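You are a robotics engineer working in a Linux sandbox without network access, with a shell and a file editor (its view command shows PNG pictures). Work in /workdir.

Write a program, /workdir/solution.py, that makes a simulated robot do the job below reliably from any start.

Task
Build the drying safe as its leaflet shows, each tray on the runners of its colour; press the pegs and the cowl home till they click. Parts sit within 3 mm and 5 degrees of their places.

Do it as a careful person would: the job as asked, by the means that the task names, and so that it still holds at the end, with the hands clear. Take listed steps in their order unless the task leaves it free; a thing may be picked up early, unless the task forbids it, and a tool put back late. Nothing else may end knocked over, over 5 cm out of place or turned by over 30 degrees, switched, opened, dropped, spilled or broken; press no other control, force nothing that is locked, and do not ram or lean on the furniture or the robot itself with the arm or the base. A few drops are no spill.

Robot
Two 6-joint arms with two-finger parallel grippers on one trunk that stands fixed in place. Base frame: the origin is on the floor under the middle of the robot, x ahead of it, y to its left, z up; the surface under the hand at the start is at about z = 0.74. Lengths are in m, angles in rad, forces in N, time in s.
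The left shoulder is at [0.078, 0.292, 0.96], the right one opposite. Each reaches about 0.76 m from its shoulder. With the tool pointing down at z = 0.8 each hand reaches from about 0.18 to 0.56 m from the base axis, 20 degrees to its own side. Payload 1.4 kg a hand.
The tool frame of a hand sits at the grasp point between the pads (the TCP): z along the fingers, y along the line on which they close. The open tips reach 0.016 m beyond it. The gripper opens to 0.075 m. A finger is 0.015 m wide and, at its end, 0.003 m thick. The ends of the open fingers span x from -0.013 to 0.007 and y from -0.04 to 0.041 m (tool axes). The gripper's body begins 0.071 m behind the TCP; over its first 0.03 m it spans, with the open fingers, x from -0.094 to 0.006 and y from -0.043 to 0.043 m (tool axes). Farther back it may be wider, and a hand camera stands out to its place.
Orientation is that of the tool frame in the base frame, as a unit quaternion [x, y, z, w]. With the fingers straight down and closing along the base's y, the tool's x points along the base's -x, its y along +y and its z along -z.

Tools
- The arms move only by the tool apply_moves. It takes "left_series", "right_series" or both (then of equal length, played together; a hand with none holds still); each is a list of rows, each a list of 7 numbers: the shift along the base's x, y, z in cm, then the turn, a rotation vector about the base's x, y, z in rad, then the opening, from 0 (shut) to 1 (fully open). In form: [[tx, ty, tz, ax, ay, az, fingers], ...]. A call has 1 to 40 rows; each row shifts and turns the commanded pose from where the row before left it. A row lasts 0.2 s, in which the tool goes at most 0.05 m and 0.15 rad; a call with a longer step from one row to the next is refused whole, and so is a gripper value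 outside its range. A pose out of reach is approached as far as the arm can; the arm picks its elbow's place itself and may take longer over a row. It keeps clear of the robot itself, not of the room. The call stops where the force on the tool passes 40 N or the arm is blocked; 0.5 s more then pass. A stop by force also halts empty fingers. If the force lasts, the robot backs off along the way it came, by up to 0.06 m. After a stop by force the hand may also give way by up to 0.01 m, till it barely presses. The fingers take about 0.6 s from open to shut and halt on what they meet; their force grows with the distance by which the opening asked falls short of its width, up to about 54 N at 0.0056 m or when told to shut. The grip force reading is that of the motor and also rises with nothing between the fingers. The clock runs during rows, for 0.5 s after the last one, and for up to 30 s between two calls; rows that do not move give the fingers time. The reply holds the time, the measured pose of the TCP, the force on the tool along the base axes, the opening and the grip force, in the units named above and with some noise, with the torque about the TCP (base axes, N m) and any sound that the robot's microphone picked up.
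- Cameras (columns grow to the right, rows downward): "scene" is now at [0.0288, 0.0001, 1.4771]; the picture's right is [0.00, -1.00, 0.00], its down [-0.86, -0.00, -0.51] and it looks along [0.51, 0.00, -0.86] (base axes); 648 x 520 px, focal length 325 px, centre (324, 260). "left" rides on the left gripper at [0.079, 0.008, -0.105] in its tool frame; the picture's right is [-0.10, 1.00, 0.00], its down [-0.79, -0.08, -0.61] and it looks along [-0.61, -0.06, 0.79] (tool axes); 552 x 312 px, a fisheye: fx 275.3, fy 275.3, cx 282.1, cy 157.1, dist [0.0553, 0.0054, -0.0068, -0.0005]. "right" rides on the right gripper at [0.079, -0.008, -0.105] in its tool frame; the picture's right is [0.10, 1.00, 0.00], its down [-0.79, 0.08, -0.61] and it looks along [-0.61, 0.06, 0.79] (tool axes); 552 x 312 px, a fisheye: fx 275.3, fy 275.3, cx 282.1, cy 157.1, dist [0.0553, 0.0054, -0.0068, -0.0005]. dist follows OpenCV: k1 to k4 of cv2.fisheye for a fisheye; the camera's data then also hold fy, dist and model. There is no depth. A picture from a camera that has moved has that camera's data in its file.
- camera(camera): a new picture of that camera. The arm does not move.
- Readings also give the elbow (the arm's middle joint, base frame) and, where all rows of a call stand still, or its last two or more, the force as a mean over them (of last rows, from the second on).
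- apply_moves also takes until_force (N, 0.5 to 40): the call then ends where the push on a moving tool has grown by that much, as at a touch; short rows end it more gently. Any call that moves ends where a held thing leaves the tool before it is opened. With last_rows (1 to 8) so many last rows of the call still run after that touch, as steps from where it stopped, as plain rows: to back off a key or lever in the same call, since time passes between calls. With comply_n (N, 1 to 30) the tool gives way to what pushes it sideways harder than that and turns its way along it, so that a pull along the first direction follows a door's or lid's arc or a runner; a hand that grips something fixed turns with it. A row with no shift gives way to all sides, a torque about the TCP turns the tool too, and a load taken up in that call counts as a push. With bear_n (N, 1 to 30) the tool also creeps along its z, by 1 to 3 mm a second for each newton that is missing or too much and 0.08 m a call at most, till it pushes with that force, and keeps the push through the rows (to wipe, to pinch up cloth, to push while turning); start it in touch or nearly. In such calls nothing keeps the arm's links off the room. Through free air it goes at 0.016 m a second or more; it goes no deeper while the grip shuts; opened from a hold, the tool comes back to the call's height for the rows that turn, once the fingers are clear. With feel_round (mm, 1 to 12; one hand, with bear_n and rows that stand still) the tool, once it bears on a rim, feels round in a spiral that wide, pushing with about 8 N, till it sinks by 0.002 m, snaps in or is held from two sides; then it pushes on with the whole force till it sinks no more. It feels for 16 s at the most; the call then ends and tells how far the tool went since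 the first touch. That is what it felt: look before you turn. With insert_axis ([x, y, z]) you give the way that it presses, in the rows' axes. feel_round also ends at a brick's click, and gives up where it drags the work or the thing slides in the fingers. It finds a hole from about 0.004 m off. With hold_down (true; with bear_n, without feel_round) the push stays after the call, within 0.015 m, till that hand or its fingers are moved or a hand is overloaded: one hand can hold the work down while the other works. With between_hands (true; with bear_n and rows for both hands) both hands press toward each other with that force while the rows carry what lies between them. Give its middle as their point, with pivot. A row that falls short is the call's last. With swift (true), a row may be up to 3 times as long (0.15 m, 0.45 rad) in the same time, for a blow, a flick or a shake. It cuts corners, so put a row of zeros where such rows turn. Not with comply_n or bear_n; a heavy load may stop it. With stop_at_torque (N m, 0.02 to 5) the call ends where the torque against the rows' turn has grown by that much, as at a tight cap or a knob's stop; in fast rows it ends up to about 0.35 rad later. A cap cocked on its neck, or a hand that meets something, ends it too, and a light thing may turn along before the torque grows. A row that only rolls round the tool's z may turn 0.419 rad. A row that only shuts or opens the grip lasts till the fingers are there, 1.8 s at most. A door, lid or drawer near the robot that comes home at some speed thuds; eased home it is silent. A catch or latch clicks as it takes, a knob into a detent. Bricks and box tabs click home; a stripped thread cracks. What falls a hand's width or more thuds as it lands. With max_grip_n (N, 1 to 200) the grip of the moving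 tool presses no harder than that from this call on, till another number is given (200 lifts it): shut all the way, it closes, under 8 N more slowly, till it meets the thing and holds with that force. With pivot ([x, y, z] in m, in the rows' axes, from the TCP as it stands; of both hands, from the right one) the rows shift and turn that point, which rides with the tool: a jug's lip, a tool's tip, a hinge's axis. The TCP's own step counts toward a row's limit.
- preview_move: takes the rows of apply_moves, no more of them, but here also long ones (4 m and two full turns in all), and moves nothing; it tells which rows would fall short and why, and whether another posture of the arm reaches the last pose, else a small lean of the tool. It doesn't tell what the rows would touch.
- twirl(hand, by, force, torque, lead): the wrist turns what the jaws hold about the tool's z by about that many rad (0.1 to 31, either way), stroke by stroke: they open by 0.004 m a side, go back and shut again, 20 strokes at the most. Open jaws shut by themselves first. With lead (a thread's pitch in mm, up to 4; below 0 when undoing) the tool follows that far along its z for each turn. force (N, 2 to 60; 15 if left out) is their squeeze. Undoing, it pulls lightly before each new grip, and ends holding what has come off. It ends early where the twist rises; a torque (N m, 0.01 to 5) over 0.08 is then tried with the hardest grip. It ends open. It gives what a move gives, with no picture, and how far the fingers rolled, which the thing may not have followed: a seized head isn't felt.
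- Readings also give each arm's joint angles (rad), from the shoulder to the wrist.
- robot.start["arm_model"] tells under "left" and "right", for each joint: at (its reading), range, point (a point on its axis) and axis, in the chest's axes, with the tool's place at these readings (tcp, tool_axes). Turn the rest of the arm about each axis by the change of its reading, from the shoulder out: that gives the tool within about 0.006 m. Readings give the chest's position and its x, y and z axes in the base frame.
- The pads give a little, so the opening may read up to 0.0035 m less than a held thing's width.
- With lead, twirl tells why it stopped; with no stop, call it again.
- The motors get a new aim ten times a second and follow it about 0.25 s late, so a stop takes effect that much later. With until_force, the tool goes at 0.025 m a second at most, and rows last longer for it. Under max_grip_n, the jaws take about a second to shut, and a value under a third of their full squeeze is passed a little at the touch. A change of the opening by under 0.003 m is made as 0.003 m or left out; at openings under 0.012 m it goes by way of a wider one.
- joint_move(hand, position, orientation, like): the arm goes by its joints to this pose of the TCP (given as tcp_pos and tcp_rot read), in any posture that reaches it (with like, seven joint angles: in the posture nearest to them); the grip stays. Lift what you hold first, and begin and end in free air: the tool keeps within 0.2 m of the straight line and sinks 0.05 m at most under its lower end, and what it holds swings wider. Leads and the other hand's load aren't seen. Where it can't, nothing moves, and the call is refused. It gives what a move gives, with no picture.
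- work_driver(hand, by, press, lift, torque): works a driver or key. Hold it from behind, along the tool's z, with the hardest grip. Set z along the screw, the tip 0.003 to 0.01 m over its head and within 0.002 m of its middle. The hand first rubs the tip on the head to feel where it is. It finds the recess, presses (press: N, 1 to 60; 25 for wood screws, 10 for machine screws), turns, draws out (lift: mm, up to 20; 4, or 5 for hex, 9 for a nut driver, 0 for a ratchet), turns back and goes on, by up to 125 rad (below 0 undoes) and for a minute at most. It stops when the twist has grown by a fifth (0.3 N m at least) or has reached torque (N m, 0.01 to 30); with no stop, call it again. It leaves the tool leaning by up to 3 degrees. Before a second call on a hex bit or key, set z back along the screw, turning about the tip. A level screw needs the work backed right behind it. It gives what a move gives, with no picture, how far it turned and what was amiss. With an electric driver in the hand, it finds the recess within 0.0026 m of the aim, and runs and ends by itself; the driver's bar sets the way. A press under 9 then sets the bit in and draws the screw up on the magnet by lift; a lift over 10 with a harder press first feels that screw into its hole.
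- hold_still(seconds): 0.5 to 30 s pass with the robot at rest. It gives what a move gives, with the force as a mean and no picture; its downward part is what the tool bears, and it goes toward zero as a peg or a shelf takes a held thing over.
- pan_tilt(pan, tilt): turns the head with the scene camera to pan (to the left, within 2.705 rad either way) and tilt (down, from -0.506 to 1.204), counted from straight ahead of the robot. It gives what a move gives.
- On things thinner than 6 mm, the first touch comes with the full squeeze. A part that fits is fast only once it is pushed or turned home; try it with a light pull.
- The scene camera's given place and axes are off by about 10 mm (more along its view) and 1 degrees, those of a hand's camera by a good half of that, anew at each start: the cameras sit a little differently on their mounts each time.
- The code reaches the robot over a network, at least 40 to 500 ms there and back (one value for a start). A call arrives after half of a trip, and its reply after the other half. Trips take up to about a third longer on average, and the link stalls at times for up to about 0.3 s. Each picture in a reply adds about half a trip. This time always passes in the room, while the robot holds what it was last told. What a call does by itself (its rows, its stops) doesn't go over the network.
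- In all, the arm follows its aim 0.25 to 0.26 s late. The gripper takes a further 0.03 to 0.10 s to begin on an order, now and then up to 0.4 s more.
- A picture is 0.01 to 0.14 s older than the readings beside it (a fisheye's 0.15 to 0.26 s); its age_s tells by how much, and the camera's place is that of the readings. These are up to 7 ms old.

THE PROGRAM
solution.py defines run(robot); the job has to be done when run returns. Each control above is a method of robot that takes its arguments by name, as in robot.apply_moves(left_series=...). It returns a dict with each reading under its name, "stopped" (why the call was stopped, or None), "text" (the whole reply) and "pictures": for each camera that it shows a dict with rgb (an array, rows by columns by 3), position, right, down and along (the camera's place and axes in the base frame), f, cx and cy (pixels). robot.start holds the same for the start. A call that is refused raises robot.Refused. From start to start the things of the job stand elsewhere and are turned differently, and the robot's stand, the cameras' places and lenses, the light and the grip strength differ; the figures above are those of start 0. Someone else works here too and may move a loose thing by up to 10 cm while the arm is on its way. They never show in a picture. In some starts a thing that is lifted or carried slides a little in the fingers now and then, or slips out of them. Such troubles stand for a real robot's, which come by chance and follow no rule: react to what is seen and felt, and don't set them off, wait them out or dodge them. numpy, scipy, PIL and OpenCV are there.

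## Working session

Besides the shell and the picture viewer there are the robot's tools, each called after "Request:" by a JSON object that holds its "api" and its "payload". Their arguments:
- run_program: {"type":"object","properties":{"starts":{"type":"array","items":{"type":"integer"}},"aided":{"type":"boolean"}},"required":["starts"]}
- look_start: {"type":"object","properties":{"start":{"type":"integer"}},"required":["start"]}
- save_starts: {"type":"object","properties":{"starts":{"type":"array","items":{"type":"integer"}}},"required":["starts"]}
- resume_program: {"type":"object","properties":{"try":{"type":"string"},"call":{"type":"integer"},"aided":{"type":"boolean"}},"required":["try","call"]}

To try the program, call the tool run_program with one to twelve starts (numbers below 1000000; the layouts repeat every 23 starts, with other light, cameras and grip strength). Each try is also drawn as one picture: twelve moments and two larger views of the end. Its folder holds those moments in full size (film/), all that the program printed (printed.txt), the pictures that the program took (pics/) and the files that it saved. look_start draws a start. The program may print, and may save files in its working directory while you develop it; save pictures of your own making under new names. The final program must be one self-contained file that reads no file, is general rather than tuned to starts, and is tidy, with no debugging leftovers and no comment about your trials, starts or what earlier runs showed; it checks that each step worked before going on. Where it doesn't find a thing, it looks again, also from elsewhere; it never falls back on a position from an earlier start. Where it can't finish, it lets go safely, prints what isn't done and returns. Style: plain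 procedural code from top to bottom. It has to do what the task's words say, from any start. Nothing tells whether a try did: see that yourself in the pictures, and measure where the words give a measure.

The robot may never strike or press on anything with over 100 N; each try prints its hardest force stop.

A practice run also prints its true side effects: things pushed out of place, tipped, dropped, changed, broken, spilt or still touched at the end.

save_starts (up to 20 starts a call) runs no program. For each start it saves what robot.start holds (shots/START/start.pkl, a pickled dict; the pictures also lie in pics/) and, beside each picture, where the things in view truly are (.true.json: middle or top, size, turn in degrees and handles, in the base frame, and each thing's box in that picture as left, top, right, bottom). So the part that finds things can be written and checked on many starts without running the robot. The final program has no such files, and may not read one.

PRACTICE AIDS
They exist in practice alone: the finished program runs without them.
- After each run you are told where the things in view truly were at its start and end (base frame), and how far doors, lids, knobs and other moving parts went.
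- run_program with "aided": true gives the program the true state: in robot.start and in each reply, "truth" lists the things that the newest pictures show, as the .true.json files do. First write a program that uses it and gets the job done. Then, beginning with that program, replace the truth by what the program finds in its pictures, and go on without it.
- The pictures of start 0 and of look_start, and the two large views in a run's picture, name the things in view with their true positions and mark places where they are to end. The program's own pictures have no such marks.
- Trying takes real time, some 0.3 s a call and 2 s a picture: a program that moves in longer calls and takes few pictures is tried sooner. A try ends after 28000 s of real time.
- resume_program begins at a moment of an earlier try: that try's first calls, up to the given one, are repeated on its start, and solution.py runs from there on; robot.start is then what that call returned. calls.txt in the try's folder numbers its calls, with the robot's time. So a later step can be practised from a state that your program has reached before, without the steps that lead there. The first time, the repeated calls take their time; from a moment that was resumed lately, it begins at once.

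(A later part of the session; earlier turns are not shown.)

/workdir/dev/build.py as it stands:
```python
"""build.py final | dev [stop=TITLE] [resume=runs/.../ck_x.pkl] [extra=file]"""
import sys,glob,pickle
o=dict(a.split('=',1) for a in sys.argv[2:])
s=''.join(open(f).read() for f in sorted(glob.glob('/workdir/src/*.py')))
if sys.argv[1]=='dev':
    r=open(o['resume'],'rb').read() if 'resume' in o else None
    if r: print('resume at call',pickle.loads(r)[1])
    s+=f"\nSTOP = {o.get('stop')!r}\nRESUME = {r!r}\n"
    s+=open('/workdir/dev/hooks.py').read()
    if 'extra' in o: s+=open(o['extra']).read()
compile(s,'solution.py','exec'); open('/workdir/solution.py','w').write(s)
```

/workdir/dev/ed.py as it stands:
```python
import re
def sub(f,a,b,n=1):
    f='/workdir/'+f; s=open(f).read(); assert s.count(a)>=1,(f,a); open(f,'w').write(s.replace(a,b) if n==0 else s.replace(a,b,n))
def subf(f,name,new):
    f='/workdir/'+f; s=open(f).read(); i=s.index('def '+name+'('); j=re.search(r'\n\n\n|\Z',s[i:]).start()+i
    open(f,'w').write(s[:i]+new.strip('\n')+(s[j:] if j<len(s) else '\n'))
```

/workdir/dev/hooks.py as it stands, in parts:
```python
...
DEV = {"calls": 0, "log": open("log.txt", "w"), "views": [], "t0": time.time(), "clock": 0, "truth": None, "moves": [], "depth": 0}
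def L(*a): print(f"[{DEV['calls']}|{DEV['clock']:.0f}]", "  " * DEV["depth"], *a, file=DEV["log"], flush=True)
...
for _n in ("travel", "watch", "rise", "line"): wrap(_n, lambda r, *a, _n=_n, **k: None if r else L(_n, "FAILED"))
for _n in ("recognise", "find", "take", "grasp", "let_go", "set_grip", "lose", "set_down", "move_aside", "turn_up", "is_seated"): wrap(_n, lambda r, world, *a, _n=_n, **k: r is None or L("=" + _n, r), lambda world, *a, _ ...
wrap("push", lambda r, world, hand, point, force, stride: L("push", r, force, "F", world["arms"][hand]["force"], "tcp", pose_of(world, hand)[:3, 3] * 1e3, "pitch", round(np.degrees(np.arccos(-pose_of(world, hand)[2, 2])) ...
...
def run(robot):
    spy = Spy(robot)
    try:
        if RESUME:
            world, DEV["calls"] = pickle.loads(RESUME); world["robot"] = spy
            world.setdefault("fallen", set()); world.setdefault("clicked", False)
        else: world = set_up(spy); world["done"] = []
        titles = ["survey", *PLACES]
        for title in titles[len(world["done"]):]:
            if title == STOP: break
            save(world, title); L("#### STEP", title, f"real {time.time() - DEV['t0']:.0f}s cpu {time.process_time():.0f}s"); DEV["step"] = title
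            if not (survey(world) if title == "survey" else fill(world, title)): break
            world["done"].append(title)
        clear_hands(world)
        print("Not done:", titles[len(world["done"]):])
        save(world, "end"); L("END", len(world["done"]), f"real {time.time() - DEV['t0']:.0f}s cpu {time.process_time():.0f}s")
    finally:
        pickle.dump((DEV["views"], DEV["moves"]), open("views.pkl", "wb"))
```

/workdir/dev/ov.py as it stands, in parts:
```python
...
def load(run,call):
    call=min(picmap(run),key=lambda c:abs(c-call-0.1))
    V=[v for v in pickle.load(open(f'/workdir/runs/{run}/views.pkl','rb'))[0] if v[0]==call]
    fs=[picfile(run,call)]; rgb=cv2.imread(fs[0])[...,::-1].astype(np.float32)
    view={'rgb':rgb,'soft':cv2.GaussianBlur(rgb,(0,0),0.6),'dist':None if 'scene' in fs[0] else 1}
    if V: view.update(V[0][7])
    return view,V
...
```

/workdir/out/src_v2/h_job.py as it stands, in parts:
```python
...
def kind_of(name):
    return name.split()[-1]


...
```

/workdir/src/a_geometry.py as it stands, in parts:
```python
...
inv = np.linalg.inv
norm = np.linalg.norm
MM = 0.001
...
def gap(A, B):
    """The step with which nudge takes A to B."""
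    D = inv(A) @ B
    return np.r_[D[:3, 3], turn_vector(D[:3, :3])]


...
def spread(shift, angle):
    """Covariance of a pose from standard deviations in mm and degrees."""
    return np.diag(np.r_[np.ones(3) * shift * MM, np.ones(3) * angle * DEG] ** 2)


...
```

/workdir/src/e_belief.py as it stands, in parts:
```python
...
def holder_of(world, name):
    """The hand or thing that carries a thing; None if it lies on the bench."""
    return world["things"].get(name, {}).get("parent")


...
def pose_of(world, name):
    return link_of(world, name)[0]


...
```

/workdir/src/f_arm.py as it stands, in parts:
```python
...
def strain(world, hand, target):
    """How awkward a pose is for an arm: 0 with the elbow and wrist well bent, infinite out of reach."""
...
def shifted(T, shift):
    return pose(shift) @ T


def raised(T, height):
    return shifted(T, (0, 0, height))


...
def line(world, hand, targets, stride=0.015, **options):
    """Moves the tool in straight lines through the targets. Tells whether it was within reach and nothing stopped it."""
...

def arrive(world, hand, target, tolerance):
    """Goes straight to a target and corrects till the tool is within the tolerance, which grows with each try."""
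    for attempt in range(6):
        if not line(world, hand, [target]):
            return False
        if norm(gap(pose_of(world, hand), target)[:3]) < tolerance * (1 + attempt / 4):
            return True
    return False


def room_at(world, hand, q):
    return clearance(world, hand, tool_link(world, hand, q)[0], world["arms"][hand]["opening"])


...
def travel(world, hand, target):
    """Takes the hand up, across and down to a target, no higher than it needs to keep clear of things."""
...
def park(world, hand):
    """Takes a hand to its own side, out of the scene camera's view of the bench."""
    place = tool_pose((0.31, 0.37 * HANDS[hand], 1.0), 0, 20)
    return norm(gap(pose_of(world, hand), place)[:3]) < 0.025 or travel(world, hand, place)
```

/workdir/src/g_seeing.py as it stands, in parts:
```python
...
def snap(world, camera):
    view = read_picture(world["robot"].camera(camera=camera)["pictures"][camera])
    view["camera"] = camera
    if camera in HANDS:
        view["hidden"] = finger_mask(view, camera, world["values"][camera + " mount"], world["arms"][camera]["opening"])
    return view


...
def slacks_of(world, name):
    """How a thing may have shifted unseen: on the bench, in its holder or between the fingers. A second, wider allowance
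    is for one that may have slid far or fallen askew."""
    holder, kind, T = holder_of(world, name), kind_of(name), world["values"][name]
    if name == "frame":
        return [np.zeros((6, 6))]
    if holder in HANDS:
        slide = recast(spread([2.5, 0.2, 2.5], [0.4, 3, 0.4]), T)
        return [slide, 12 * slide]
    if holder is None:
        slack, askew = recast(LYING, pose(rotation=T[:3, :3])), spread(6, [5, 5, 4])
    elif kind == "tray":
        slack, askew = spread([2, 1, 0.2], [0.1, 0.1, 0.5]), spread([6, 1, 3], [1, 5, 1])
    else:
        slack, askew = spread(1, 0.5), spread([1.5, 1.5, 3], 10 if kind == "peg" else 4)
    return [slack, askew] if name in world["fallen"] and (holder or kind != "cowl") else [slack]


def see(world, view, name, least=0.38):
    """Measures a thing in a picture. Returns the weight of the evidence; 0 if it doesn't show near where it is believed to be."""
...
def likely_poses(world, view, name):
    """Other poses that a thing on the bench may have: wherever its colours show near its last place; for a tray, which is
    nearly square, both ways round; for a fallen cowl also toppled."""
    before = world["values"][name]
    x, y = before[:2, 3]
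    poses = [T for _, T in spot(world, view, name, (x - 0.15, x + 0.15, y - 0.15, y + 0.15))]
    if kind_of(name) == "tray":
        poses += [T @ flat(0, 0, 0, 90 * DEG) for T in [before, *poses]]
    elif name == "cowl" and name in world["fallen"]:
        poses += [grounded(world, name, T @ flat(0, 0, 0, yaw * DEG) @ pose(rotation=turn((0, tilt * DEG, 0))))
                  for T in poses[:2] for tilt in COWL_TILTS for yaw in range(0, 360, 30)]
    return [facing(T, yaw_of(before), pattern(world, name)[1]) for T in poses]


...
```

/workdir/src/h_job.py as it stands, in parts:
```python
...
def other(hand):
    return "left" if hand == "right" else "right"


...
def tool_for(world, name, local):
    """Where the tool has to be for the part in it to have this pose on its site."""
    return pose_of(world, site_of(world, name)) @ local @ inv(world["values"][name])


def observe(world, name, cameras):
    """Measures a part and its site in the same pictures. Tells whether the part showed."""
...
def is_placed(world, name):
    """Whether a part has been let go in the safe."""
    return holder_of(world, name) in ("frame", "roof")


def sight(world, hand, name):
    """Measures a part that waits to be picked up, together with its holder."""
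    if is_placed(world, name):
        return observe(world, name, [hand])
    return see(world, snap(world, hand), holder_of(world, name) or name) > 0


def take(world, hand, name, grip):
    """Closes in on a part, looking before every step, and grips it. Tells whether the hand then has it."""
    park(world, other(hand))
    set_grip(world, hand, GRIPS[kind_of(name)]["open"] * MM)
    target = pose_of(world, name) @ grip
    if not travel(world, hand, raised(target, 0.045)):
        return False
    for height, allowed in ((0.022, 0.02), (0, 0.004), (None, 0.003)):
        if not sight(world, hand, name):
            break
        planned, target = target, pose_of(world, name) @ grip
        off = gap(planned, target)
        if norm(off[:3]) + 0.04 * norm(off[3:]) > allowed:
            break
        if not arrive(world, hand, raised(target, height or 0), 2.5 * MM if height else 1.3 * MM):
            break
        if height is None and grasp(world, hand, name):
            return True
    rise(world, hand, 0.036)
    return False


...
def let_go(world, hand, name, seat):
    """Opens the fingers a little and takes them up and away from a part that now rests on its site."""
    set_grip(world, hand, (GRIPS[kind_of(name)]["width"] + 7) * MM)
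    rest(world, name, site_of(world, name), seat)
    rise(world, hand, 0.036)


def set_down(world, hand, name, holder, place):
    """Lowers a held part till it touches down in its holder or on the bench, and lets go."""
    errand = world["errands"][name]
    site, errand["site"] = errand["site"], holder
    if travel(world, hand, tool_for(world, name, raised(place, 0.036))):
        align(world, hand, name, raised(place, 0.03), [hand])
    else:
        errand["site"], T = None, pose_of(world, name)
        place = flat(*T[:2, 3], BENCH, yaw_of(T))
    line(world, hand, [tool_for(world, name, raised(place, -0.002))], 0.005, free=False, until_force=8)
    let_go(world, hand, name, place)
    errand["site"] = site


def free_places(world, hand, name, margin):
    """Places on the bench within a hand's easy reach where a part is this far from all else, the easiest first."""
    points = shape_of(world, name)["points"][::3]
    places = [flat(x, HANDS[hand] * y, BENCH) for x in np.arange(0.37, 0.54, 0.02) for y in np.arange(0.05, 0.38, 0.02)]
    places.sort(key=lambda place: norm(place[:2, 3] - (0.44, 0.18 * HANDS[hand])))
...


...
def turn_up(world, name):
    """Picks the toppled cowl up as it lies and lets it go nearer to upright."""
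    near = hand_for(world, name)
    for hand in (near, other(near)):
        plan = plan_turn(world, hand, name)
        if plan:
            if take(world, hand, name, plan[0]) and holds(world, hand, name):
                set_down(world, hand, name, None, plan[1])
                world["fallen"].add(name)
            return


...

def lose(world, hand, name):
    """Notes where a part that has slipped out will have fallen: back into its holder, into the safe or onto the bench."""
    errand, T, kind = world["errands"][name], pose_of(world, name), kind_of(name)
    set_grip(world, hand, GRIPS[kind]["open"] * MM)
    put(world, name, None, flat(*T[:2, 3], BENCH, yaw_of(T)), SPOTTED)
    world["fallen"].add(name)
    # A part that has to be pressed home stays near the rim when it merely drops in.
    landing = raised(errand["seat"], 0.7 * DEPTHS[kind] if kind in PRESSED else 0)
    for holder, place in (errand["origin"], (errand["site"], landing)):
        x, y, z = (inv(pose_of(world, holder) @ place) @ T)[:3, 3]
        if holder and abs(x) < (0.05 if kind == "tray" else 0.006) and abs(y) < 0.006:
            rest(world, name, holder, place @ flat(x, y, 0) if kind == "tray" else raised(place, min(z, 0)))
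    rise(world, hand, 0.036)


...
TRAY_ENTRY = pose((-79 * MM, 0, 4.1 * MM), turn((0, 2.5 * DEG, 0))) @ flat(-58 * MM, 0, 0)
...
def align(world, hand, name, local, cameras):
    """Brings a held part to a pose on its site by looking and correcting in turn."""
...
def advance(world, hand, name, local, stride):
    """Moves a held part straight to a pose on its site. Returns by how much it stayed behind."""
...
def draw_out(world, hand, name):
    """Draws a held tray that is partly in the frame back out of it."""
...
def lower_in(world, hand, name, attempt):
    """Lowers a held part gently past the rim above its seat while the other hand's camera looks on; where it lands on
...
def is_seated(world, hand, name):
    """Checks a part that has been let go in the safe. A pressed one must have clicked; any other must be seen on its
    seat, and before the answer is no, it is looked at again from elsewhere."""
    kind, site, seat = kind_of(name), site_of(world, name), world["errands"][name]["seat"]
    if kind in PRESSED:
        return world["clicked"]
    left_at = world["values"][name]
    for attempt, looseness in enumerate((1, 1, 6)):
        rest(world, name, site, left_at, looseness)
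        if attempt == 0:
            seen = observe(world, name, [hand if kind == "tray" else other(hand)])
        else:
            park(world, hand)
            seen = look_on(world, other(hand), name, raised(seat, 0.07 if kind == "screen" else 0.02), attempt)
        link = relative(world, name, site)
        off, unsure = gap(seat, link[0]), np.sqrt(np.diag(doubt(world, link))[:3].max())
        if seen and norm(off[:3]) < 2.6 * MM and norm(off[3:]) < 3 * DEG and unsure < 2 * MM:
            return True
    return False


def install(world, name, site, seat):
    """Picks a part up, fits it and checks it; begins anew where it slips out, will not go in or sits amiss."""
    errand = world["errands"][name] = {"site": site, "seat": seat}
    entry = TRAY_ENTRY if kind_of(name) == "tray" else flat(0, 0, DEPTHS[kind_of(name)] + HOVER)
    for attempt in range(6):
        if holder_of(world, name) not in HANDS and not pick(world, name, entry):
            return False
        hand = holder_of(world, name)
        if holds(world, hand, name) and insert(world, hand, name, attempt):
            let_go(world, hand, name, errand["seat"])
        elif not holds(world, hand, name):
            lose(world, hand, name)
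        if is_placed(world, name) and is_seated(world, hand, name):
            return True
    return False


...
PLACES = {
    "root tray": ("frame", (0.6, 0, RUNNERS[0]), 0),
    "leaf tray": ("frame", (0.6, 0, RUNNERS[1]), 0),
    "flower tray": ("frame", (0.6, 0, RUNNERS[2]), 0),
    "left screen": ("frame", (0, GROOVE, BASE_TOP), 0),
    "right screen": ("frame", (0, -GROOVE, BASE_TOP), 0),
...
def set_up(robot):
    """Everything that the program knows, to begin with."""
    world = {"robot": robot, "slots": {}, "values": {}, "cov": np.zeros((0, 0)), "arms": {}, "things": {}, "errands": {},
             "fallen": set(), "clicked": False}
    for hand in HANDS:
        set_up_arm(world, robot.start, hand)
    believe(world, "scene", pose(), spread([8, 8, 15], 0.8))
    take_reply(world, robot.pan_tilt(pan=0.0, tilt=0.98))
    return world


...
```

```bash
cd /workdir; export OMP_NUM_THREADS=1; python - <<'E'
import sys; sys.path.insert(0,'dev')
from ed import *
sub('src/h_job.py','''def install(world, name, site, seat):
    """Picks a part up, fits it and checks it; begins anew where it slips out, will not go in or sits amiss."""''','''def put_back(world, hand, name):
    """Sets a held part down where it was taken from, or at a free place that is easier to reach with the grip as it now is."""
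    holder, place = world["errands"][name]["origin"]
    park(world, other(hand))
    if kind_of(name) == "tray":
        draw_out(world, hand, name)
    if holder is None:
        places = [place, *free_places(world, hand, name, 0.015)[:20]]
        place = min(places, key=lambda T: strain(world, hand, raised(T, 0.036) @ inv(world["values"][name])))
    set_down(world, hand, name, holder, place)


def install(world, name, site, seat):
    """Picks a part up, fits it and checks it; begins anew where it slips out, will not go in or sits amiss, and takes
    a fresh grip after every third try."""''')
sub('src/h_job.py','for attempt in range(6):\n        if holder_of','for attempt in range(9):\n        if holder_of')
sub('src/h_job.py','''            lose(world, hand, name)
        if is_placed''','''            lose(world, hand, name)
        elif attempt % 3 == 2:
            put_back(world, hand, name)
        if is_placed''')
sub('src/h_job.py','''            park(world, other(hand))
            if kind_of(name) == "tray":
                draw_out(world, hand, name)
            set_down(world, hand, name, *world["errands"][name]["origin"])
''','''            put_back(world, hand, name)
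''')
sub('src/h_job.py','''    left_at = world["values"][name]
''','''    left_at, allowed = world["values"][name], (2.0 if kind == "tray" else 2.6) * MM
''')
sub('src/h_job.py','norm(off[:3]) < 2.6 * MM and','norm(off[:3]) < allowed and')
sub('dev/hooks.py','"set_down", "move_aside"','"set_down", "put_back", "move_aside"')
E
grep -n "def is_seated" -A62 src/h_job.py | tail -45
python - <<'E'
import pickle,glob
for s in (0,1,2,3,4,5,6,7): print(s,pickle.load(open(f'/workdir/shots/{s}/start.pkl','rb'))['left_tcp_pos'])
E
cat > dev/x4.py <<'E'

# forced failures: inserts that fail with the part in hand, and checks that say no once
_insert, _is_seated = insert, is_seated
PLAN = {}
def insert(world, hand, name, attempt):
    if DEV["step"] in PLAN.get("fail", ()) and attempt < 3:
        L("FAULT insert fails")
        if attempt == 2:
            if kind_of(name) == "tray":
                seat = world["errands"][name]["seat"]; entry = seat @ TRAY_ENTRY
                travel(world, hand, tool_for(world, name, shifted(entry, (-0.02, 0, 0.004)))); observe(world, name, [hand]); align(world, hand, name, entry, [hand])
                advance(world, hand, name, shifted(entry, (0.035, 0, 0)), 0.006)
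            else: lower_in(world, hand, name, 0)
        return False
    return _insert(world, hand, name, attempt)
def is_seated(world, hand, name):
    r = _is_seated(world, hand, name)
    if DEV["step"] in PLAN.get("redo", []):
        PLAN["redo"].remove(DEV["step"]); L("FAULT check says no"); return False
    return r
_set_up = set_up
def set_up(robot):
    x = robot.start["left_tcp_pos"][0]
    sets = {0.2994: {"fail": list(PLACES)}, 0.2804: {"redo": list(PLACES)[:8]},
            0.2495: {"fail": list(PLACES)}, 0.2518: {"redo": list(PLACES)[:8]}}
    PLAN.update(sets[min(sets, key=lambda k: abs(k - x))])
    return _set_up(robot)
E
python dev/build.py dev extra=dev/x4.py
```

```text
426-    return False
427-
428-
429-def put_back(world, hand, name):
430-    """Sets a held part down where it was taken from, or at a free place that is easier to reach with the grip as it now is."""
431-    holder, place = world["errands"][name]["origin"]
432-    park(world, other(hand))
433-    if kind_of(name) == "tray":
434-        draw_out(world, hand, name)
435-    if holder is None:
436-        places = [place, *free_places(world, hand, name, 0.015)[:20]]
437-        place = min(places, key=lambda T: strain(world, hand, raised(T, 0.036) @ inv(world["values"][name])))
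438-    set_down(world, hand, name, holder, place)
439-
440-
441-def install(world, name, site, seat):
442-    """Picks a part up, fits it and checks it; begins anew where it slips out, will not go in or sits amiss, and takes
443-    a fresh grip after every third try."""
444-    errand = world["errands"][name] = {"site": site, "seat": seat}
445-    entry = TRAY_ENTRY if kind_of(name) == "tray" else flat(0, 0, DEPTHS[kind_of(name)] + HOVER)
446-    for attempt in range(9):
447-        if holder_of(world, name) not in HANDS and not pick(world, name, entry):
448-            return False
449-        hand = holder_of(world, name)
450-        if holds(world, hand, name) and insert(world, hand, name, attempt):
451-            let_go(world, hand, name, errand["seat"])
452-        elif not holds(world, hand, name):
453-            lose(world, hand, name)
454-        elif attempt % 3 == 2:
455-            put_back(world, hand, name)
456-        if is_placed(world, name) and is_seated(world, hand, name):
457-            return True
458-    return False
459-
460-
461-# ---------------------------------------------------------------- the job
462-
463-# The places to fill, in the leaflet's order: what each part is fitted to, its seat there (mm) and its turn (degrees).
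464-PLACES = {
465-    "root tray": ("frame", (0.6, 0, RUNNERS[0]), 0),
466-    "leaf tray": ("frame", (0.6, 0, RUNNERS[1]), 0),
467-    "flower tray": ("frame", (0.6, 0, RUNNERS[2]), 0),
468-    "left screen": ("frame", (0, GROOVE, BASE_TOP), 0),
469-    "right screen": ("frame", (0, -GROOVE, BASE_TOP), 0),
470-    "back screen": ("frame", (GROOVE, 0, BASE_TOP), 90),
0 [0.283, 0.1779, 1.0124]
1 [0.2821, 0.1814, 1.0126]
2 [0.2994, 0.1496, 1.0125]
3 [0.2804, 0.1801, 1.0124]
4 [0.2507, 0.4763, 1.0105]
5 [0.2495, 0.479, 1.0115]
6 [0.2518, 0.4761, 1.0119]
7 [0.2529, 0.4736, 1.012]
```

Request:
{"api": "run_program", "payload": {"starts": [2,3,5,6], "aided": true}}

```text
start 2: the program ran to its end; ended at 1121 s after 646 calls; force stops 0; side effects: none; picture: runs/036_start2/film.png
truly, at the start (base frame, m): mesh screen middle [0.53, -0.216, 0.799], turned 16.0 degrees; mesh screen middle [0.54, -0.251, 0.799], turned 16.0 degrees; mesh screen middle [0.55, -0.285, 0.799], turned 16.0 degrees; mesh screen middle [0.56, -0.32, 0.799], turned 16.0 degrees; root drying tray middle [0.518, 0.147, 0.751], turned -93.0 degrees; leaf drying tray middle [0.326, 0.3, 0.751], turned -94.0 degrees; flower drying tray middle [0.349, 0.096, 0.751], turned -97.0 degrees; safe roof middle [0.377, -0.258, 0.757], turned -90.0 degrees; roof peg middle [0.495, 0.352, 0.76], turned -122.0 degrees; roof peg middle [0.47, 0.311, 0.76], turned -122.0 degrees; vent cowl middle [0.689, 0.18, 0.755], turned -64.0 degrees; peg block middle [0.482, 0.331, 0.751], turned -122.0 degrees; top board middle [0.537, -0.62, 0.76], turned 0.0 degrees; screen stand middle [0.545, -0.268, 0.758], turned -74.0 degrees; corrugated card middle [0.537, -0.706, 0.756], turned 0.0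 degrees
truly, at the end (base frame, m): mesh screen middle [0.526, 0.015, 0.803], turned 0.0 degrees; mesh screen middle [0.593, -0.051, 0.804], turned 90.0 degrees; mesh screen middle [0.527, -0.116, 0.803], turned 0.0 degrees; mesh screen middle [0.544, -0.36, 0.799], turned 22.0 degrees; root drying tray middle [0.528, -0.05, 0.775], turned -90.0 degrees; leaf drying tray middle [0.528, -0.05, 0.805], turned -90.0 degrees; flower drying tray middle [0.528, -0.05, 0.835], turned -90.0 degrees; safe roof middle [0.372, -0.258, 0.757], turned -89.0 degrees; roof peg middle [0.495, 0.352, 0.76], turned -122.0 degrees; roof peg middle [0.47, 0.311, 0.76], turned -122.0 degrees; vent cowl middle [0.689, 0.18, 0.755], turned -64.0 degrees; peg block middle [0.482, 0.331, 0.751], turned -122.0 degrees; hopper lid middle [0.412, 0.515, 0.749], turned -90.0 degrees; screen stand middle [0.521, -0.305, 0.758], turned -68.0 degrees; spacer ring middle [0.512, 0.505, 0.744], turned -90.0 degrees; mill crank middle [0.347, 0.613, 0.753], turned -82.0 degrees
Not done: ['front screen', 'roof', 'back peg', 'front peg', 'cowl']

start 3: the program ran to its end; ended at 509 s after 337 calls; force stops 0; side effects: none; picture: runs/036_start3/film.png
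truly, at the start (base frame, m): mesh screen middle [0.561, -0.213, 0.799], turned -8.0 degrees; mesh screen middle [0.555, -0.249, 0.799], turned -8.0 degrees; mesh screen middle [0.55, -0.284, 0.799], turned -8.0 degrees; mesh screen middle [0.545, -0.32, 0.799], turned -8.0 degrees; root drying tray middle [0.551, 0.146, 0.751], turned -115.0 degrees; leaf drying tray middle [0.346, 0.312, 0.751], turned -96.0 degrees; flower drying tray middle [0.336, 0.067, 0.751], turned -84.0 degrees; safe roof middle [0.37, -0.238, 0.757], turned -96.0 degrees; roof peg middle [0.465, 0.326, 0.76], turned -89.0 degrees; roof peg middle [0.466, 0.278, 0.76], turned -89.0 degrees; vent cowl middle [0.695, 0.27, 0.755], turned -71.0 degrees; peg block middle [0.465, 0.302, 0.751], turned -89.0 degrees; top board middle [0.537, -0.62, 0.76], turned 0.0 degrees; screen stand middle [0.553, -0.266, 0.758], turned -98.0 degrees; hopper lid middle [0.412, 0.515, 0.749], turned -90.0 degrees; corrugated card middle [0.537, -0.706, 0.756], turned 0.0 degrees
truly, at the end (base frame, m): mesh screen middle [0.527, 0.016, 0.804], turned 0.0 degrees; mesh screen middle [0.555, -0.249, 0.799], turned -8.0 degrees; mesh screen middle [0.55, -0.284, 0.799], turned -8.0 degrees; mesh screen middle [0.545, -0.32, 0.799], turned -8.0 degrees; root drying tray middle [0.528, -0.049, 0.775], turned -90.0 degrees; leaf drying tray middle [0.527, -0.051, 0.805], turned -90.0 degrees; flower drying tray middle [0.528, -0.05, 0.835], turned -90.0 degrees; safe roof middle [0.37, -0.238, 0.757], turned -96.0 degrees; roof peg middle [0.465, 0.326, 0.76], turned -89.0 degrees; roof peg middle [0.466, 0.278, 0.76], turned -89.0 degrees; vent cowl middle [0.695, 0.27, 0.755], turned -71.0 degrees;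 peg block middle [0.465, 0.302, 0.751], turned -89.0 degrees; hopper lid middle [0.412, 0.515, 0.749], turned -90.0 degrees; mill crank middle [0.347, 0.613, 0.753], turned -82.0 degrees; spacer ring middle [0.512, 0.505, 0.744], turned -90.0 degrees; screen stand middle [0.553, -0.266, 0.758], turned -98.0 degrees
Not done: ['left screen', 'right screen', 'back screen', 'front screen', 'roof', 'back peg', 'front peg', 'cowl']

start 5: the program ran to its end; ended at 720 s after 471 calls; force stops 0; side effects: none; picture: runs/036_start5/film.png
truly, at the start (base frame, m): mesh screen middle [0.54, -0.192, 0.799], turned 2.0 degrees; mesh screen middle [0.542, -0.228, 0.799], turned 2.0 degrees; mesh screen middle [0.543, -0.264, 0.799], turned 2.0 degrees; mesh screen middle [0.544, -0.3, 0.799], turned 2.0 degrees; root drying tray middle [0.537, 0.136, 0.751], turned -96.0 degrees; leaf drying tray middle [0.379, 0.266, 0.751], turned -96.0 degrees; flower drying tray middle [0.346, 0.066, 0.751], turned -83.0 degrees; safe roof middle [0.364, -0.276, 0.757], turned -105.0 degrees; roof peg middle [0.493, 0.341, 0.76], turned -93.0 degrees; roof peg middle [0.491, 0.293, 0.76], turned -93.0 degrees; vent cowl middle [0.652, 0.263, 0.755], turned -104.0 degrees; hopper lid middle [0.412, 0.515, 0.749], turned -90.0 degrees; mill crank middle [0.347, 0.613, 0.753], turned -82.0 degrees; ring burr middle [0.462, 0.595, 0.748], turned -90.0 degrees; spacer ring middle [0.512, 0.505, 0.744], turned -90.0 degrees; peg block middle [0.492, 0.317, 0.751], turned -93.0 degrees
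truly, at the end (base frame, m): mesh screen middle [0.528, 0.015, 0.803], turned 0.0 degrees; mesh screen middle [0.545, -0.228, 0.799], turned 2.0 degrees; mesh screen middle [0.548, -0.258, 0.799], turned 2.0 degrees; mesh screen middle [0.547, -0.3, 0.799], turned 2.0 degrees; root drying tray middle [0.528, -0.05, 0.775], turned -90.0 degrees; leaf drying tray middle [0.528, -0.05, 0.805], turned -90.0 degrees; flower drying tray middle [0.528, -0.051, 0.835], turned -90.0 degrees; safe roof middle [0.364, -0.276, 0.757], turned -105.0 degrees; roof peg middle [0.493, 0.341, 0.76], turned -93.0 degrees; roof peg middle [0.491, 0.293, 0.76], turned -93.0 degrees; vent cowl middle [0.652, 0.263, 0.755], turned -104.0 degrees; peg block middle [0.492, 0.317, 0.751], turned -93.0 degrees; hopper lid middle [0.412, 0.515, 0.749], turned -90.0 degrees; spacer ring middle [0.512, 0.505, 0.744], turned -90.0 degrees; mill crank middle [0.347, 0.613, 0.753], turned -82.0 degrees; screen stand middle [0.545, -0.246, 0.758], turned -88.0 degrees
Not done: ['right screen', 'back screen', 'front screen', 'roof', 'back peg', 'front peg', 'cowl']

start 6: the program ran to its end; ended at 687 s after 435 calls; force stops 0; side effects: none; picture: runs/036_start6/film.png
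truly, at the start (base frame, m): mesh screen middle [0.542, -0.272, 0.799], turned 13.0 degrees; mesh screen middle [0.55, -0.307, 0.799], turned 13.0 degrees; mesh screen middle [0.558, -0.342, 0.799], turned 13.0 degrees; mesh screen middle [0.566, -0.378, 0.799], turned 13.0 degrees; root drying tray middle [0.546, 0.155, 0.751], turned -82.0 degrees; leaf drying tray middle [0.373, 0.33, 0.751], turned -103.0 degrees; flower drying tray middle [0.35, 0.158, 0.751], turned -74.0 degrees; safe roof middle [0.382, -0.237, 0.757], turned -90.0 degrees; roof peg middle [0.504, 0.312, 0.76], turned -93.0 degrees; roof peg middle [0.502, 0.264, 0.76], turned -93.0 degrees; vent cowl middle [0.62, 0.282, 0.755], turned -65.0 degrees; hopper lid middle [0.412, 0.515, 0.749], turned -90.0 degrees; mill crank middle [0.347, 0.613, 0.753], turned -82.0 degrees; ring burr middle [0.462, 0.595, 0.748], turned -90.0 degrees; spacer ring middle [0.512, 0.505, 0.744], turned -90.0 degrees; screen stand middle [0.554, -0.325, 0.758], turned -77.0 degrees
truly, at the end (base frame, m): mesh screen middle [0.526, 0.015, 0.803], turned 0.0 degrees; mesh screen middle [0.55, -0.307, 0.799], turned 13.0 degrees; mesh screen middle [0.527, -0.116, 0.803], turned 0.0 degrees; mesh screen middle [0.566, -0.378, 0.799], turned 13.0 degrees; root drying tray middle [0.528, -0.05, 0.775], turned -90.0 degrees; leaf drying tray middle [0.528, -0.05, 0.805], turned -90.0 degrees; flower drying tray middle [0.528, -0.051, 0.835], turned -90.0 degrees; safe roof middle [0.382, -0.237, 0.757], turned -90.0 degrees; roof peg middle [0.504, 0.312, 0.76], turned -93.0 degrees; roof peg middle [0.502, 0.264, 0.76], turned -93.0 degrees; vent cowl middle [0.62, 0.282, 0.755], turned -65.0 degrees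; hopper lid middle [0.412, 0.515, 0.749], turned -90.0 degrees; peg block middle [0.503, 0.288, 0.751], turned -93.0 degrees; screen stand middle [0.554, -0.325, 0.758], turned -77.0 degrees; spacer ring middle [0.512, 0.505, 0.744], turned -90.0 degrees; mill crank middle [0.347, 0.613, 0.753], turned -82.0 degrees
Not done: ['right screen', 'back screen', 'front screen', 'roof', 'back peg', 'front peg', 'cowl']
```

```bash
cd /workdir; python dev/sm.py 036 | cut -c1-150 | grep -v "tray\|survey"; echo; sed -n '/STEP left screen/,$p' runs/036_start3/log.txt | grep -A28 "FAULT check" | grep -v set_grip | cut -c1-150 | head -30;  echo; sed -n '/STEP right screen/,$p' runs/036_start5/log.txt | grep -A42 "put_back" | grep -v set_grip | cut -c1-150 | head -44
```

```text
== 036_start2
left screen  227+94  p43/43 take2 al3 no2 ins2 spot2 [-1.4 65.3 14.2 -0.7 -0. 0.4]
right screen 321+80  p35/35 take2 al3 no1 ins2 spot2 [ -0.1 -66.1 14.4 -0.7 0.1 -0.2]
back screen  401+90  p75/75 take2 al3 alF1 no6 ins2 spot2 [66.2 0.2 14.3 -0.2 -0.3 89.9]
front screen 491+155 p35/35/35/35/35/35/35/35/35 take9 al2 no45 spot16 [ -0.6 -54.2 38. -0. -0. 0.1]
== 036_start3
left screen  254+83  p43/None/83/None/83/None/83/None/83/None/83/None/83/None/83/None/83 take9 al2 no8 spot1 [ 0.1 66.1 14.3 -0.6 0. 0. ]
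== 036_start5
left screen  224+101 p43/43 take2 al3 no1 ins2 spot2 [-0.1 66.1 14.3 -0.6 0.1 -0.1]
right screen 325+146 p35/35/35/35/35/35/35/35/35 take9 al2 no16 spot9 [ -0.5 -18.2 39.9 -0. 0.1 0. ]
== 036_start6
left screen  259+82  p43/None/43 take2 al2 no2 ins2 spot1 [-0.6 65.3 14.1 -0.7 0.1 0.1]
right screen 341+94  p35/75/75/75/75/75/75/75/75 take9 al2 alF1 no10 spot1 [ -0.4 -66.2 14.2 -0.6 0. -0.1]

[310|459]  FAULT check says no
[310|459]  plan left 1. screen None
[310|459]  plan right 1. screen (array([-8.,  0., 96.]), 'pitch', 83, 'yaw', 0)
[310|459]  take right 1. screen
[311|464]    move l  [303. 374. 997.] by [-109.   250.4   58.6] err [-0.   0.9 -1.3 -0.2 -0.1 -0.1] F [ 0.3 -1.1 -0.5] op75.1
[313|469]    move r  [524.  16. 893.] by [1.9 1.8 3.7] err [ 0.5 -1.5  0.   0.  -0.2  0.2] F [ 0.1  0.9 -0.1] op22.0
[314|469]    see r frame OK q0.46 e1.5 chi4 [ 0.2  3.5 -0.2  0.   0.5  2. ] sd [2.8 2.8 0.3 0.1 0.4 2.1]
[314|469]    see r 1. screen NO q0.00 e0.0 chi0 [0. 0. 0. 0. 0. 0.] sd [99.  99.  99.  57.3 57.3 57.3]
[314|469]    =observe False 1. screen [ 0.1 66.1 14.3 -0.6  0.   0. ] sd [0.73, 0.64, 0.54, 0.35, 0.21, 0.28]
[315|471]    move r  [525.  14. 929.] by [ 0.1 -0.1 35.9] err [ 1.8 -0.5 -0.6 -0.2  0.3 -0. ] F [-0.9  0.3 -0.4] op22.0
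[315|471]  =take False
[315|471]  plan left 1. screen None
[315|471]  plan right 1. screen (array([-8.,  0., 96.]), 'pitch', 83, 'yaw', 0)
[315|471]  take right 1. screen
[316|474]    move r  [523.  17. 893.] by [ -3.4   3.1 -35.5] err [ 1.6 -0.9 -1.1 -0.3  0.1  0.2] F [1.3 1.  0.2] op22.0
[317|474]    see r frame OK q0.54 e2.3 chi1 [-0.8  0.   0.1 -0.   0.1 -0.2] sd [0.6 0.3 0.2 0.1 0.3 0.2]
[317|474]    see r 1. screen NO q0.00 e0.0 chi0 [0. 0. 0. 0. 0. 0.] sd [99.  99.  99.  57.3 57.3 57.3]
[317|474]    =observe False 1. screen [ 0.1 66.1 14.3 -0.6  0.   0. ] sd [0.73, 0.64, 0.54, 0.35, 0.21, 0.28]
[318|476]    move r  [525.  16. 927.] by [ 0.1 -0.1 35.9] err [ 0.2 -0.1 -0.   0.2 -0.2  0. ] F [-0.4 -0.8  0.3] op22.0
[318|476]  =take False
[318|476]  plan left 1. screen None
[318|476]  plan right 1. screen (array([-8.,  0., 96.]), 'pitch', 83, 'yaw', 0)
[318|476]  take right 1. screen
[319|478]    move r  [523.  17. 893.] by [ -2.    1.  -34.7] err [ 0.3  0.1  0.4 -0.2 -0.   0.3] F [0.7 0.2 1.5] op22.0
[320|478]    see r frame OK q0.46 e1.6 chi3 [-1.4 -0.9  0.4  0.1  0.1 -1.2] sd [1.5 1.3 0.3 0.1 0.4 1. ]
[320|478]    see r 1. screen NO q0.00 e0.0 chi0 [0. 0. 0. 0. 0. 0.] sd [99.  99.  99.  57.3 57.3 57.3]

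[351|536]  put_back right 3. screen
[352|541]    move l  [ 323.  368. 1004.] by [-114.7  417.3   83.2] err [ 3.1  1.4  1.5  0.1 -0.5 -0.3] F [ 1.  -0.5  0.2] op74.7
[352|541]    set_down right 3. screen stand
[353|546]      move r  [ 536. -259.  889.] by [  18.3 -152.2  -65.5] err [ 1.2  1.5  1.9 -0.1 -0.6 -0.2] F [0.3 0.2 0. ] op4.9
[353|546]      align
[354|547]        move r  [ 536. -259.  883.] by [-0.7 -1.8 -7.6] err [-1.8 -0.8 -1.2  0.   0.2  0.2] F [-0.7  0.4  0.2] op4.9
[355|549]        move r  [ 536. -259.  883.] by [1.8 0.8 1.2] err [-0.6  0.  -1.2  0.   0.1  0.1] F [-0.4  0.   0.4] op4.9
[356|550]        move r  [ 536. -259.  883.] by [ 0.6 -0.   1.2] err [ 0.3  0.1  0.9 -0.  -0.  -0. ] F [-0.8  0.2 -1.4] op4.9
[357|550]        see r stand OK q0.58 e11.0 chi2 [ 0.2 -0.8  0.5 -0.  -0.  -0.2] sd [0.4 0.2 0.4 0.1 0.1 0.1]
[357|550]        see r 3. screen OK q0.62 e6.1 chi5 [ 0.  -0.3  0.  -0.2  0.   0. ] sd [99.   0.1 99.   0.1 28.2  0.1]
[357|550]        =observe True 3. screen [  0.2 -17.2  40.5  -0.   -0.    0.1] sd [0.46, 0.13, 0.51, 0.09, 0.18, 0.08]
[358|552]        move r  [ 537. -260.  883.] by [-0.1 -0.8 -0.5] err [ 0.2 -0.  -0.4  0.  -0.   0.1] F [0.3 0.  1. ] op4.9
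[359|552]        see r stand OK q0.59 e11.4 chi6 [ 0.1 -0.6 -0.2  0.   0.   0. ] sd [0.4 0.2 0.4 0.1 0.1 0.1]
[359|552]        see r 3. screen OK q0.63 e6.2 chi3 [ 0.  -0.2  0.  -0.2  0.   0. ] sd [99.   0.1 99.   0.1 28.2  0.1]
[359|552]        =observe True 3. screen [  0.3 -17.5  39.7   0.   -0.    0.1] sd [0.43, 0.12, 0.46, 0.08, 0.17, 0.06]
[360|554]        move r  [ 537. -260.  883.] by [-0.2 -0.5  0.3] err [ 0.1  0.2  0.1  0.  -0.   0.1] F [ 0.4  0.5 -0.9] op4.9
[361|555]        move r  [ 537. -260.  883.] by [-0.1 -0.2 -0.1] err [-0.4 -0.2 -0.1  0.   0.1  0. ] F [-1.   0.3 -0.9] op4.9
[362|555]        see r stand OK q0.59 e11.2 chi1 [-0.   0.1  0.1  0.1 -0.  -0. ] sd [0.4 0.2 0.4 0.1 0.1 0.1]
[362|555]        see r 3. screen OK q0.62 e6.0 chi2 [ 0.  -0.1  0.  -0.1  0.   0. ] sd [99.   0.1 99.   0.1 28.2  0.1]
[362|555]        =observe True 3. screen [ -0.5 -18.2  39.9  -0.    0.1   0. ] sd [0.41, 0.11, 0.45, 0.07, 0.17, 0.06]
[362|555]      =align True [-0.5 -0.2 -0.1 -0.   0.1  0. ] 0.7
[363|558]      move r  [ 537. -260.  851.] by [  0.5   0.3 -32.1] err [ 0.2  0.5  1.8 -0.  -0.2  0.1] F [-0.2  0.4  2.2] op4.9
[363|558]      let_go right 3. screen
[365|562]        move r  [ 537. -260.  888.] by [-0.2 -0.2 36.2] err [ 0.1 -0.5  0.3 -0.  -0.1 -0. ] F [-0.4  0.1 -1.1] op13.0
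[365|562]  find stand
[366|564]    move r  [ 461. -245.  892.] by [-76.1  15.6   3. ] err [ 0.5 -0.9  0.9  0.3 -0.2 -0.2] F [0.2 0.2 0.2] op13.0
[367|564]    recognise stand
[367|564]      spot right stand [(0.41, 528.0, -257.0, -155), (0.36, 573.0, -236.0, 10)]
[367|564]      see r stand OK q0.53 e12.5 chi5 [ 0.   2.1 -0.2  0.1 -0.1  0.2] sd [0.6 0.2 0.5 0.1 0.3 0.1]
[367|564]      see r stand NO q0.31 e0.0 chi14 [-14.7   9.4  -3.    0.1   0.2  -7.7] sd [0.7 0.3 0.6 0.1 0.4 0.1]
[367|564]      see r stand OK q0.53 e12.6 chi17 [-39.2   2.9  -0.2   0.   -0.   -7.4] sd [0.7 0.2 0.5 0.1 0.3 0.1]
[367|564]    =recognise True
[367|564]  =find True
[367|564]  plan right 3. screen (array([-8.,  0., 96.]), 'pitch', 35, 'yaw', 0)
[367|564]  take right 3. screen
[369|569]    move r  [ 536. -259.  899.] by [ 75.5 -12.9   7.6] err [-0.   1.4  0.5  0.  -0.1  0.3] F [-1.1 -0.1 -0.4] op22.0
[370|569]    see r stand OK q0.42 e6.2 chi9 [-0.  -2.  -0.3 -0.   0.  -0.3] sd [0.4 0.2 0.5 0.1 0.1 0.1]
[371|571]    move r  [ 536. -261.  876.] by [  0.1  -3.6 -23.9] err [-0.5 -1.2 -1.1  0.1  0.1 -0.2] F [0.5 0.4 0.2] op22.0
[372|571]    see r stand OK q0.44 e7.4 chi2 [ 0.  -0.5  0.3 -0.1  0.  -0.1] sd [0.4 0.2 0.4 0.1 0.1 0.1]
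[373|573]    move r  [ 537. -261.  854.] by [  0.7   1.1 -20.8] err [10.   1.7 19.3  0.5 -3.3  0.1] F [-1.1 -0.4  3. ] op22.0
[374|574]    move r  [ 537. -261.  854.] by [-10.   -1.5 -19.3] err [10.2  1.9 18.9  0.5 -3.3  0.1] F [-3.1  0.6  5.9] op22.0
```

```bash
cd /workdir/dev; export OMP_NUM_THREADS=1; python ov.py 2 560 036_start5:367 036_start5:372
```

```text
(no output)
```

View /workdir/out/a.png

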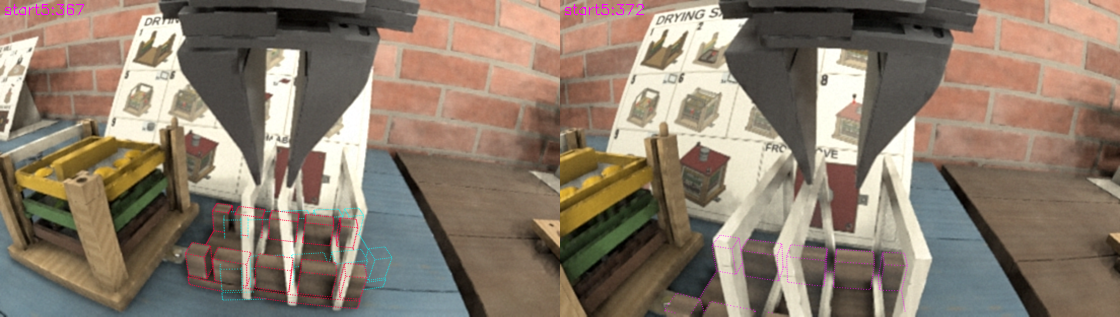

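```bash
cd /workdir; export OMP_NUM_THREADS=1; sed -i 's/world\["fallen"\]/world["disturbed"]/g; s/"fallen": set()/"disturbed": set()/' src/*.py; sed -i 's/world.setdefault("fallen", set())/world.setdefault("disturbed", set())/' dev/hooks.py; python - <<'E'
import sys; sys.path.insert(0,'dev')
from ed import *
subf('src/h_job.py','sight','''def sight(world, hand, name):
    """Measures a part that waits to be picked up, together with its holder; if it may lean in that, also by itself."""
    if is_placed(world, name):
        return observe(world, name, [hand])
    view, holder = snap(world, hand), holder_of(world, name)
    seen = see(world, view, holder or name) > 0
    if seen and holder and name in world["disturbed"]:
        see(world, view, name)
    return seen
''')
sub('src/h_job.py','''        if not arrive(world, hand, raised(target, height or 0), 2.5 * MM if height else 1.3 * MM):
            break
''','''        if not arrive(world, hand, raised(target, height or 0), 2.5 * MM if height else 1.3 * MM):
            world["disturbed"].add(name)
            break
''')
sub('src/h_job.py','''    let_go(world, hand, name, place)
    errand["site"] = site
''','''    let_go(world, hand, name, place)
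    errand["site"] = site
    world["disturbed"].add(name)
''')
sub('src/h_job.py','''                set_down(world, hand, name, None, plan[1])
                world["disturbed"].add(name)
''','''                set_down(world, hand, name, None, plan[1])
''')
subf('src/f_arm.py','arrive','''def arrive(world, hand, target, tolerance):
    """Goes straight to a target and corrects till the tool is within the tolerance, which grows with each try. It gives
    up where something holds the tool off."""
    for attempt in range(6):
        if not line(world, hand, [target]):
            return False
        miss = norm(gap(pose_of(world, hand), target)[:3])
        if miss < tolerance * (1 + attempt / 4):
            return True
        if attempt and miss > 0.007:
            break
    return False
''')
sub('src/g_seeing.py','is for one that may have slid far or fallen askew.','is for one that may have slid far, or that has been dropped, bumped or set down and may sit askew.')
sub('src/g_seeing.py','for a fallen cowl also toppled','for a disturbed cowl also toppled')
sub('src/g_seeing.py','spread([1.5, 1.5, 3], 10 if kind == "peg" else 4)','spread([1.5, 1.5, 3], 10 if kind == "peg" else 5)')
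E
python - <<'E'
import glob,re
import numpy as np
# size of the misses in later corrections of arrive (free air), to check the 7 mm limit
m2=[]
for f in glob.glob('/workdir/runs/03[15]_*/log.txt'):
    intake=False; prev=None
    for l in open(f):
        if re.search(r'\] +take ',l): intake=True; prev=None
        if 'grasp' in l or '=take' in l: intake=False
        m=re.search(r'move .  \[(.*?)\] by .* err \[(.*?)\]',l)
        if intake and m:
            e=np.linalg.norm(np.array(m.group(2).split(),float)[:3])
            if prev==m.group(1): m2.append(e)
            prev=m.group(1)
        elif 'see' in l: prev=None
print(len(m2),np.percentile(m2,[50,90,99,100]))
E
cat > /tmp/e.py <<'E'
s=open('/workdir/dev/x4.py').read()
a=s.index('    sets = {'); b=s.index('    PLAN.update')
s=s[:a]+'    sets = {0.2994: {"fail": list(PLACES)[3:]}, 0.2804: {"fail": list(PLACES)[3:]},\n            0.2495: {"fail": list(PLACES)[3:]}, 0.2518: {"redo": ["roof"], "fail": list(PLACES)[8:]}}\n'+s[b:]
open('/workdir/dev/x4.py','w').write(s)
E
python /tmp/e.py; python dev/build.py dev extra=dev/x4.py
```

```text
185 [1.11803399 1.99648334 3.36557421 3.97492138]
```

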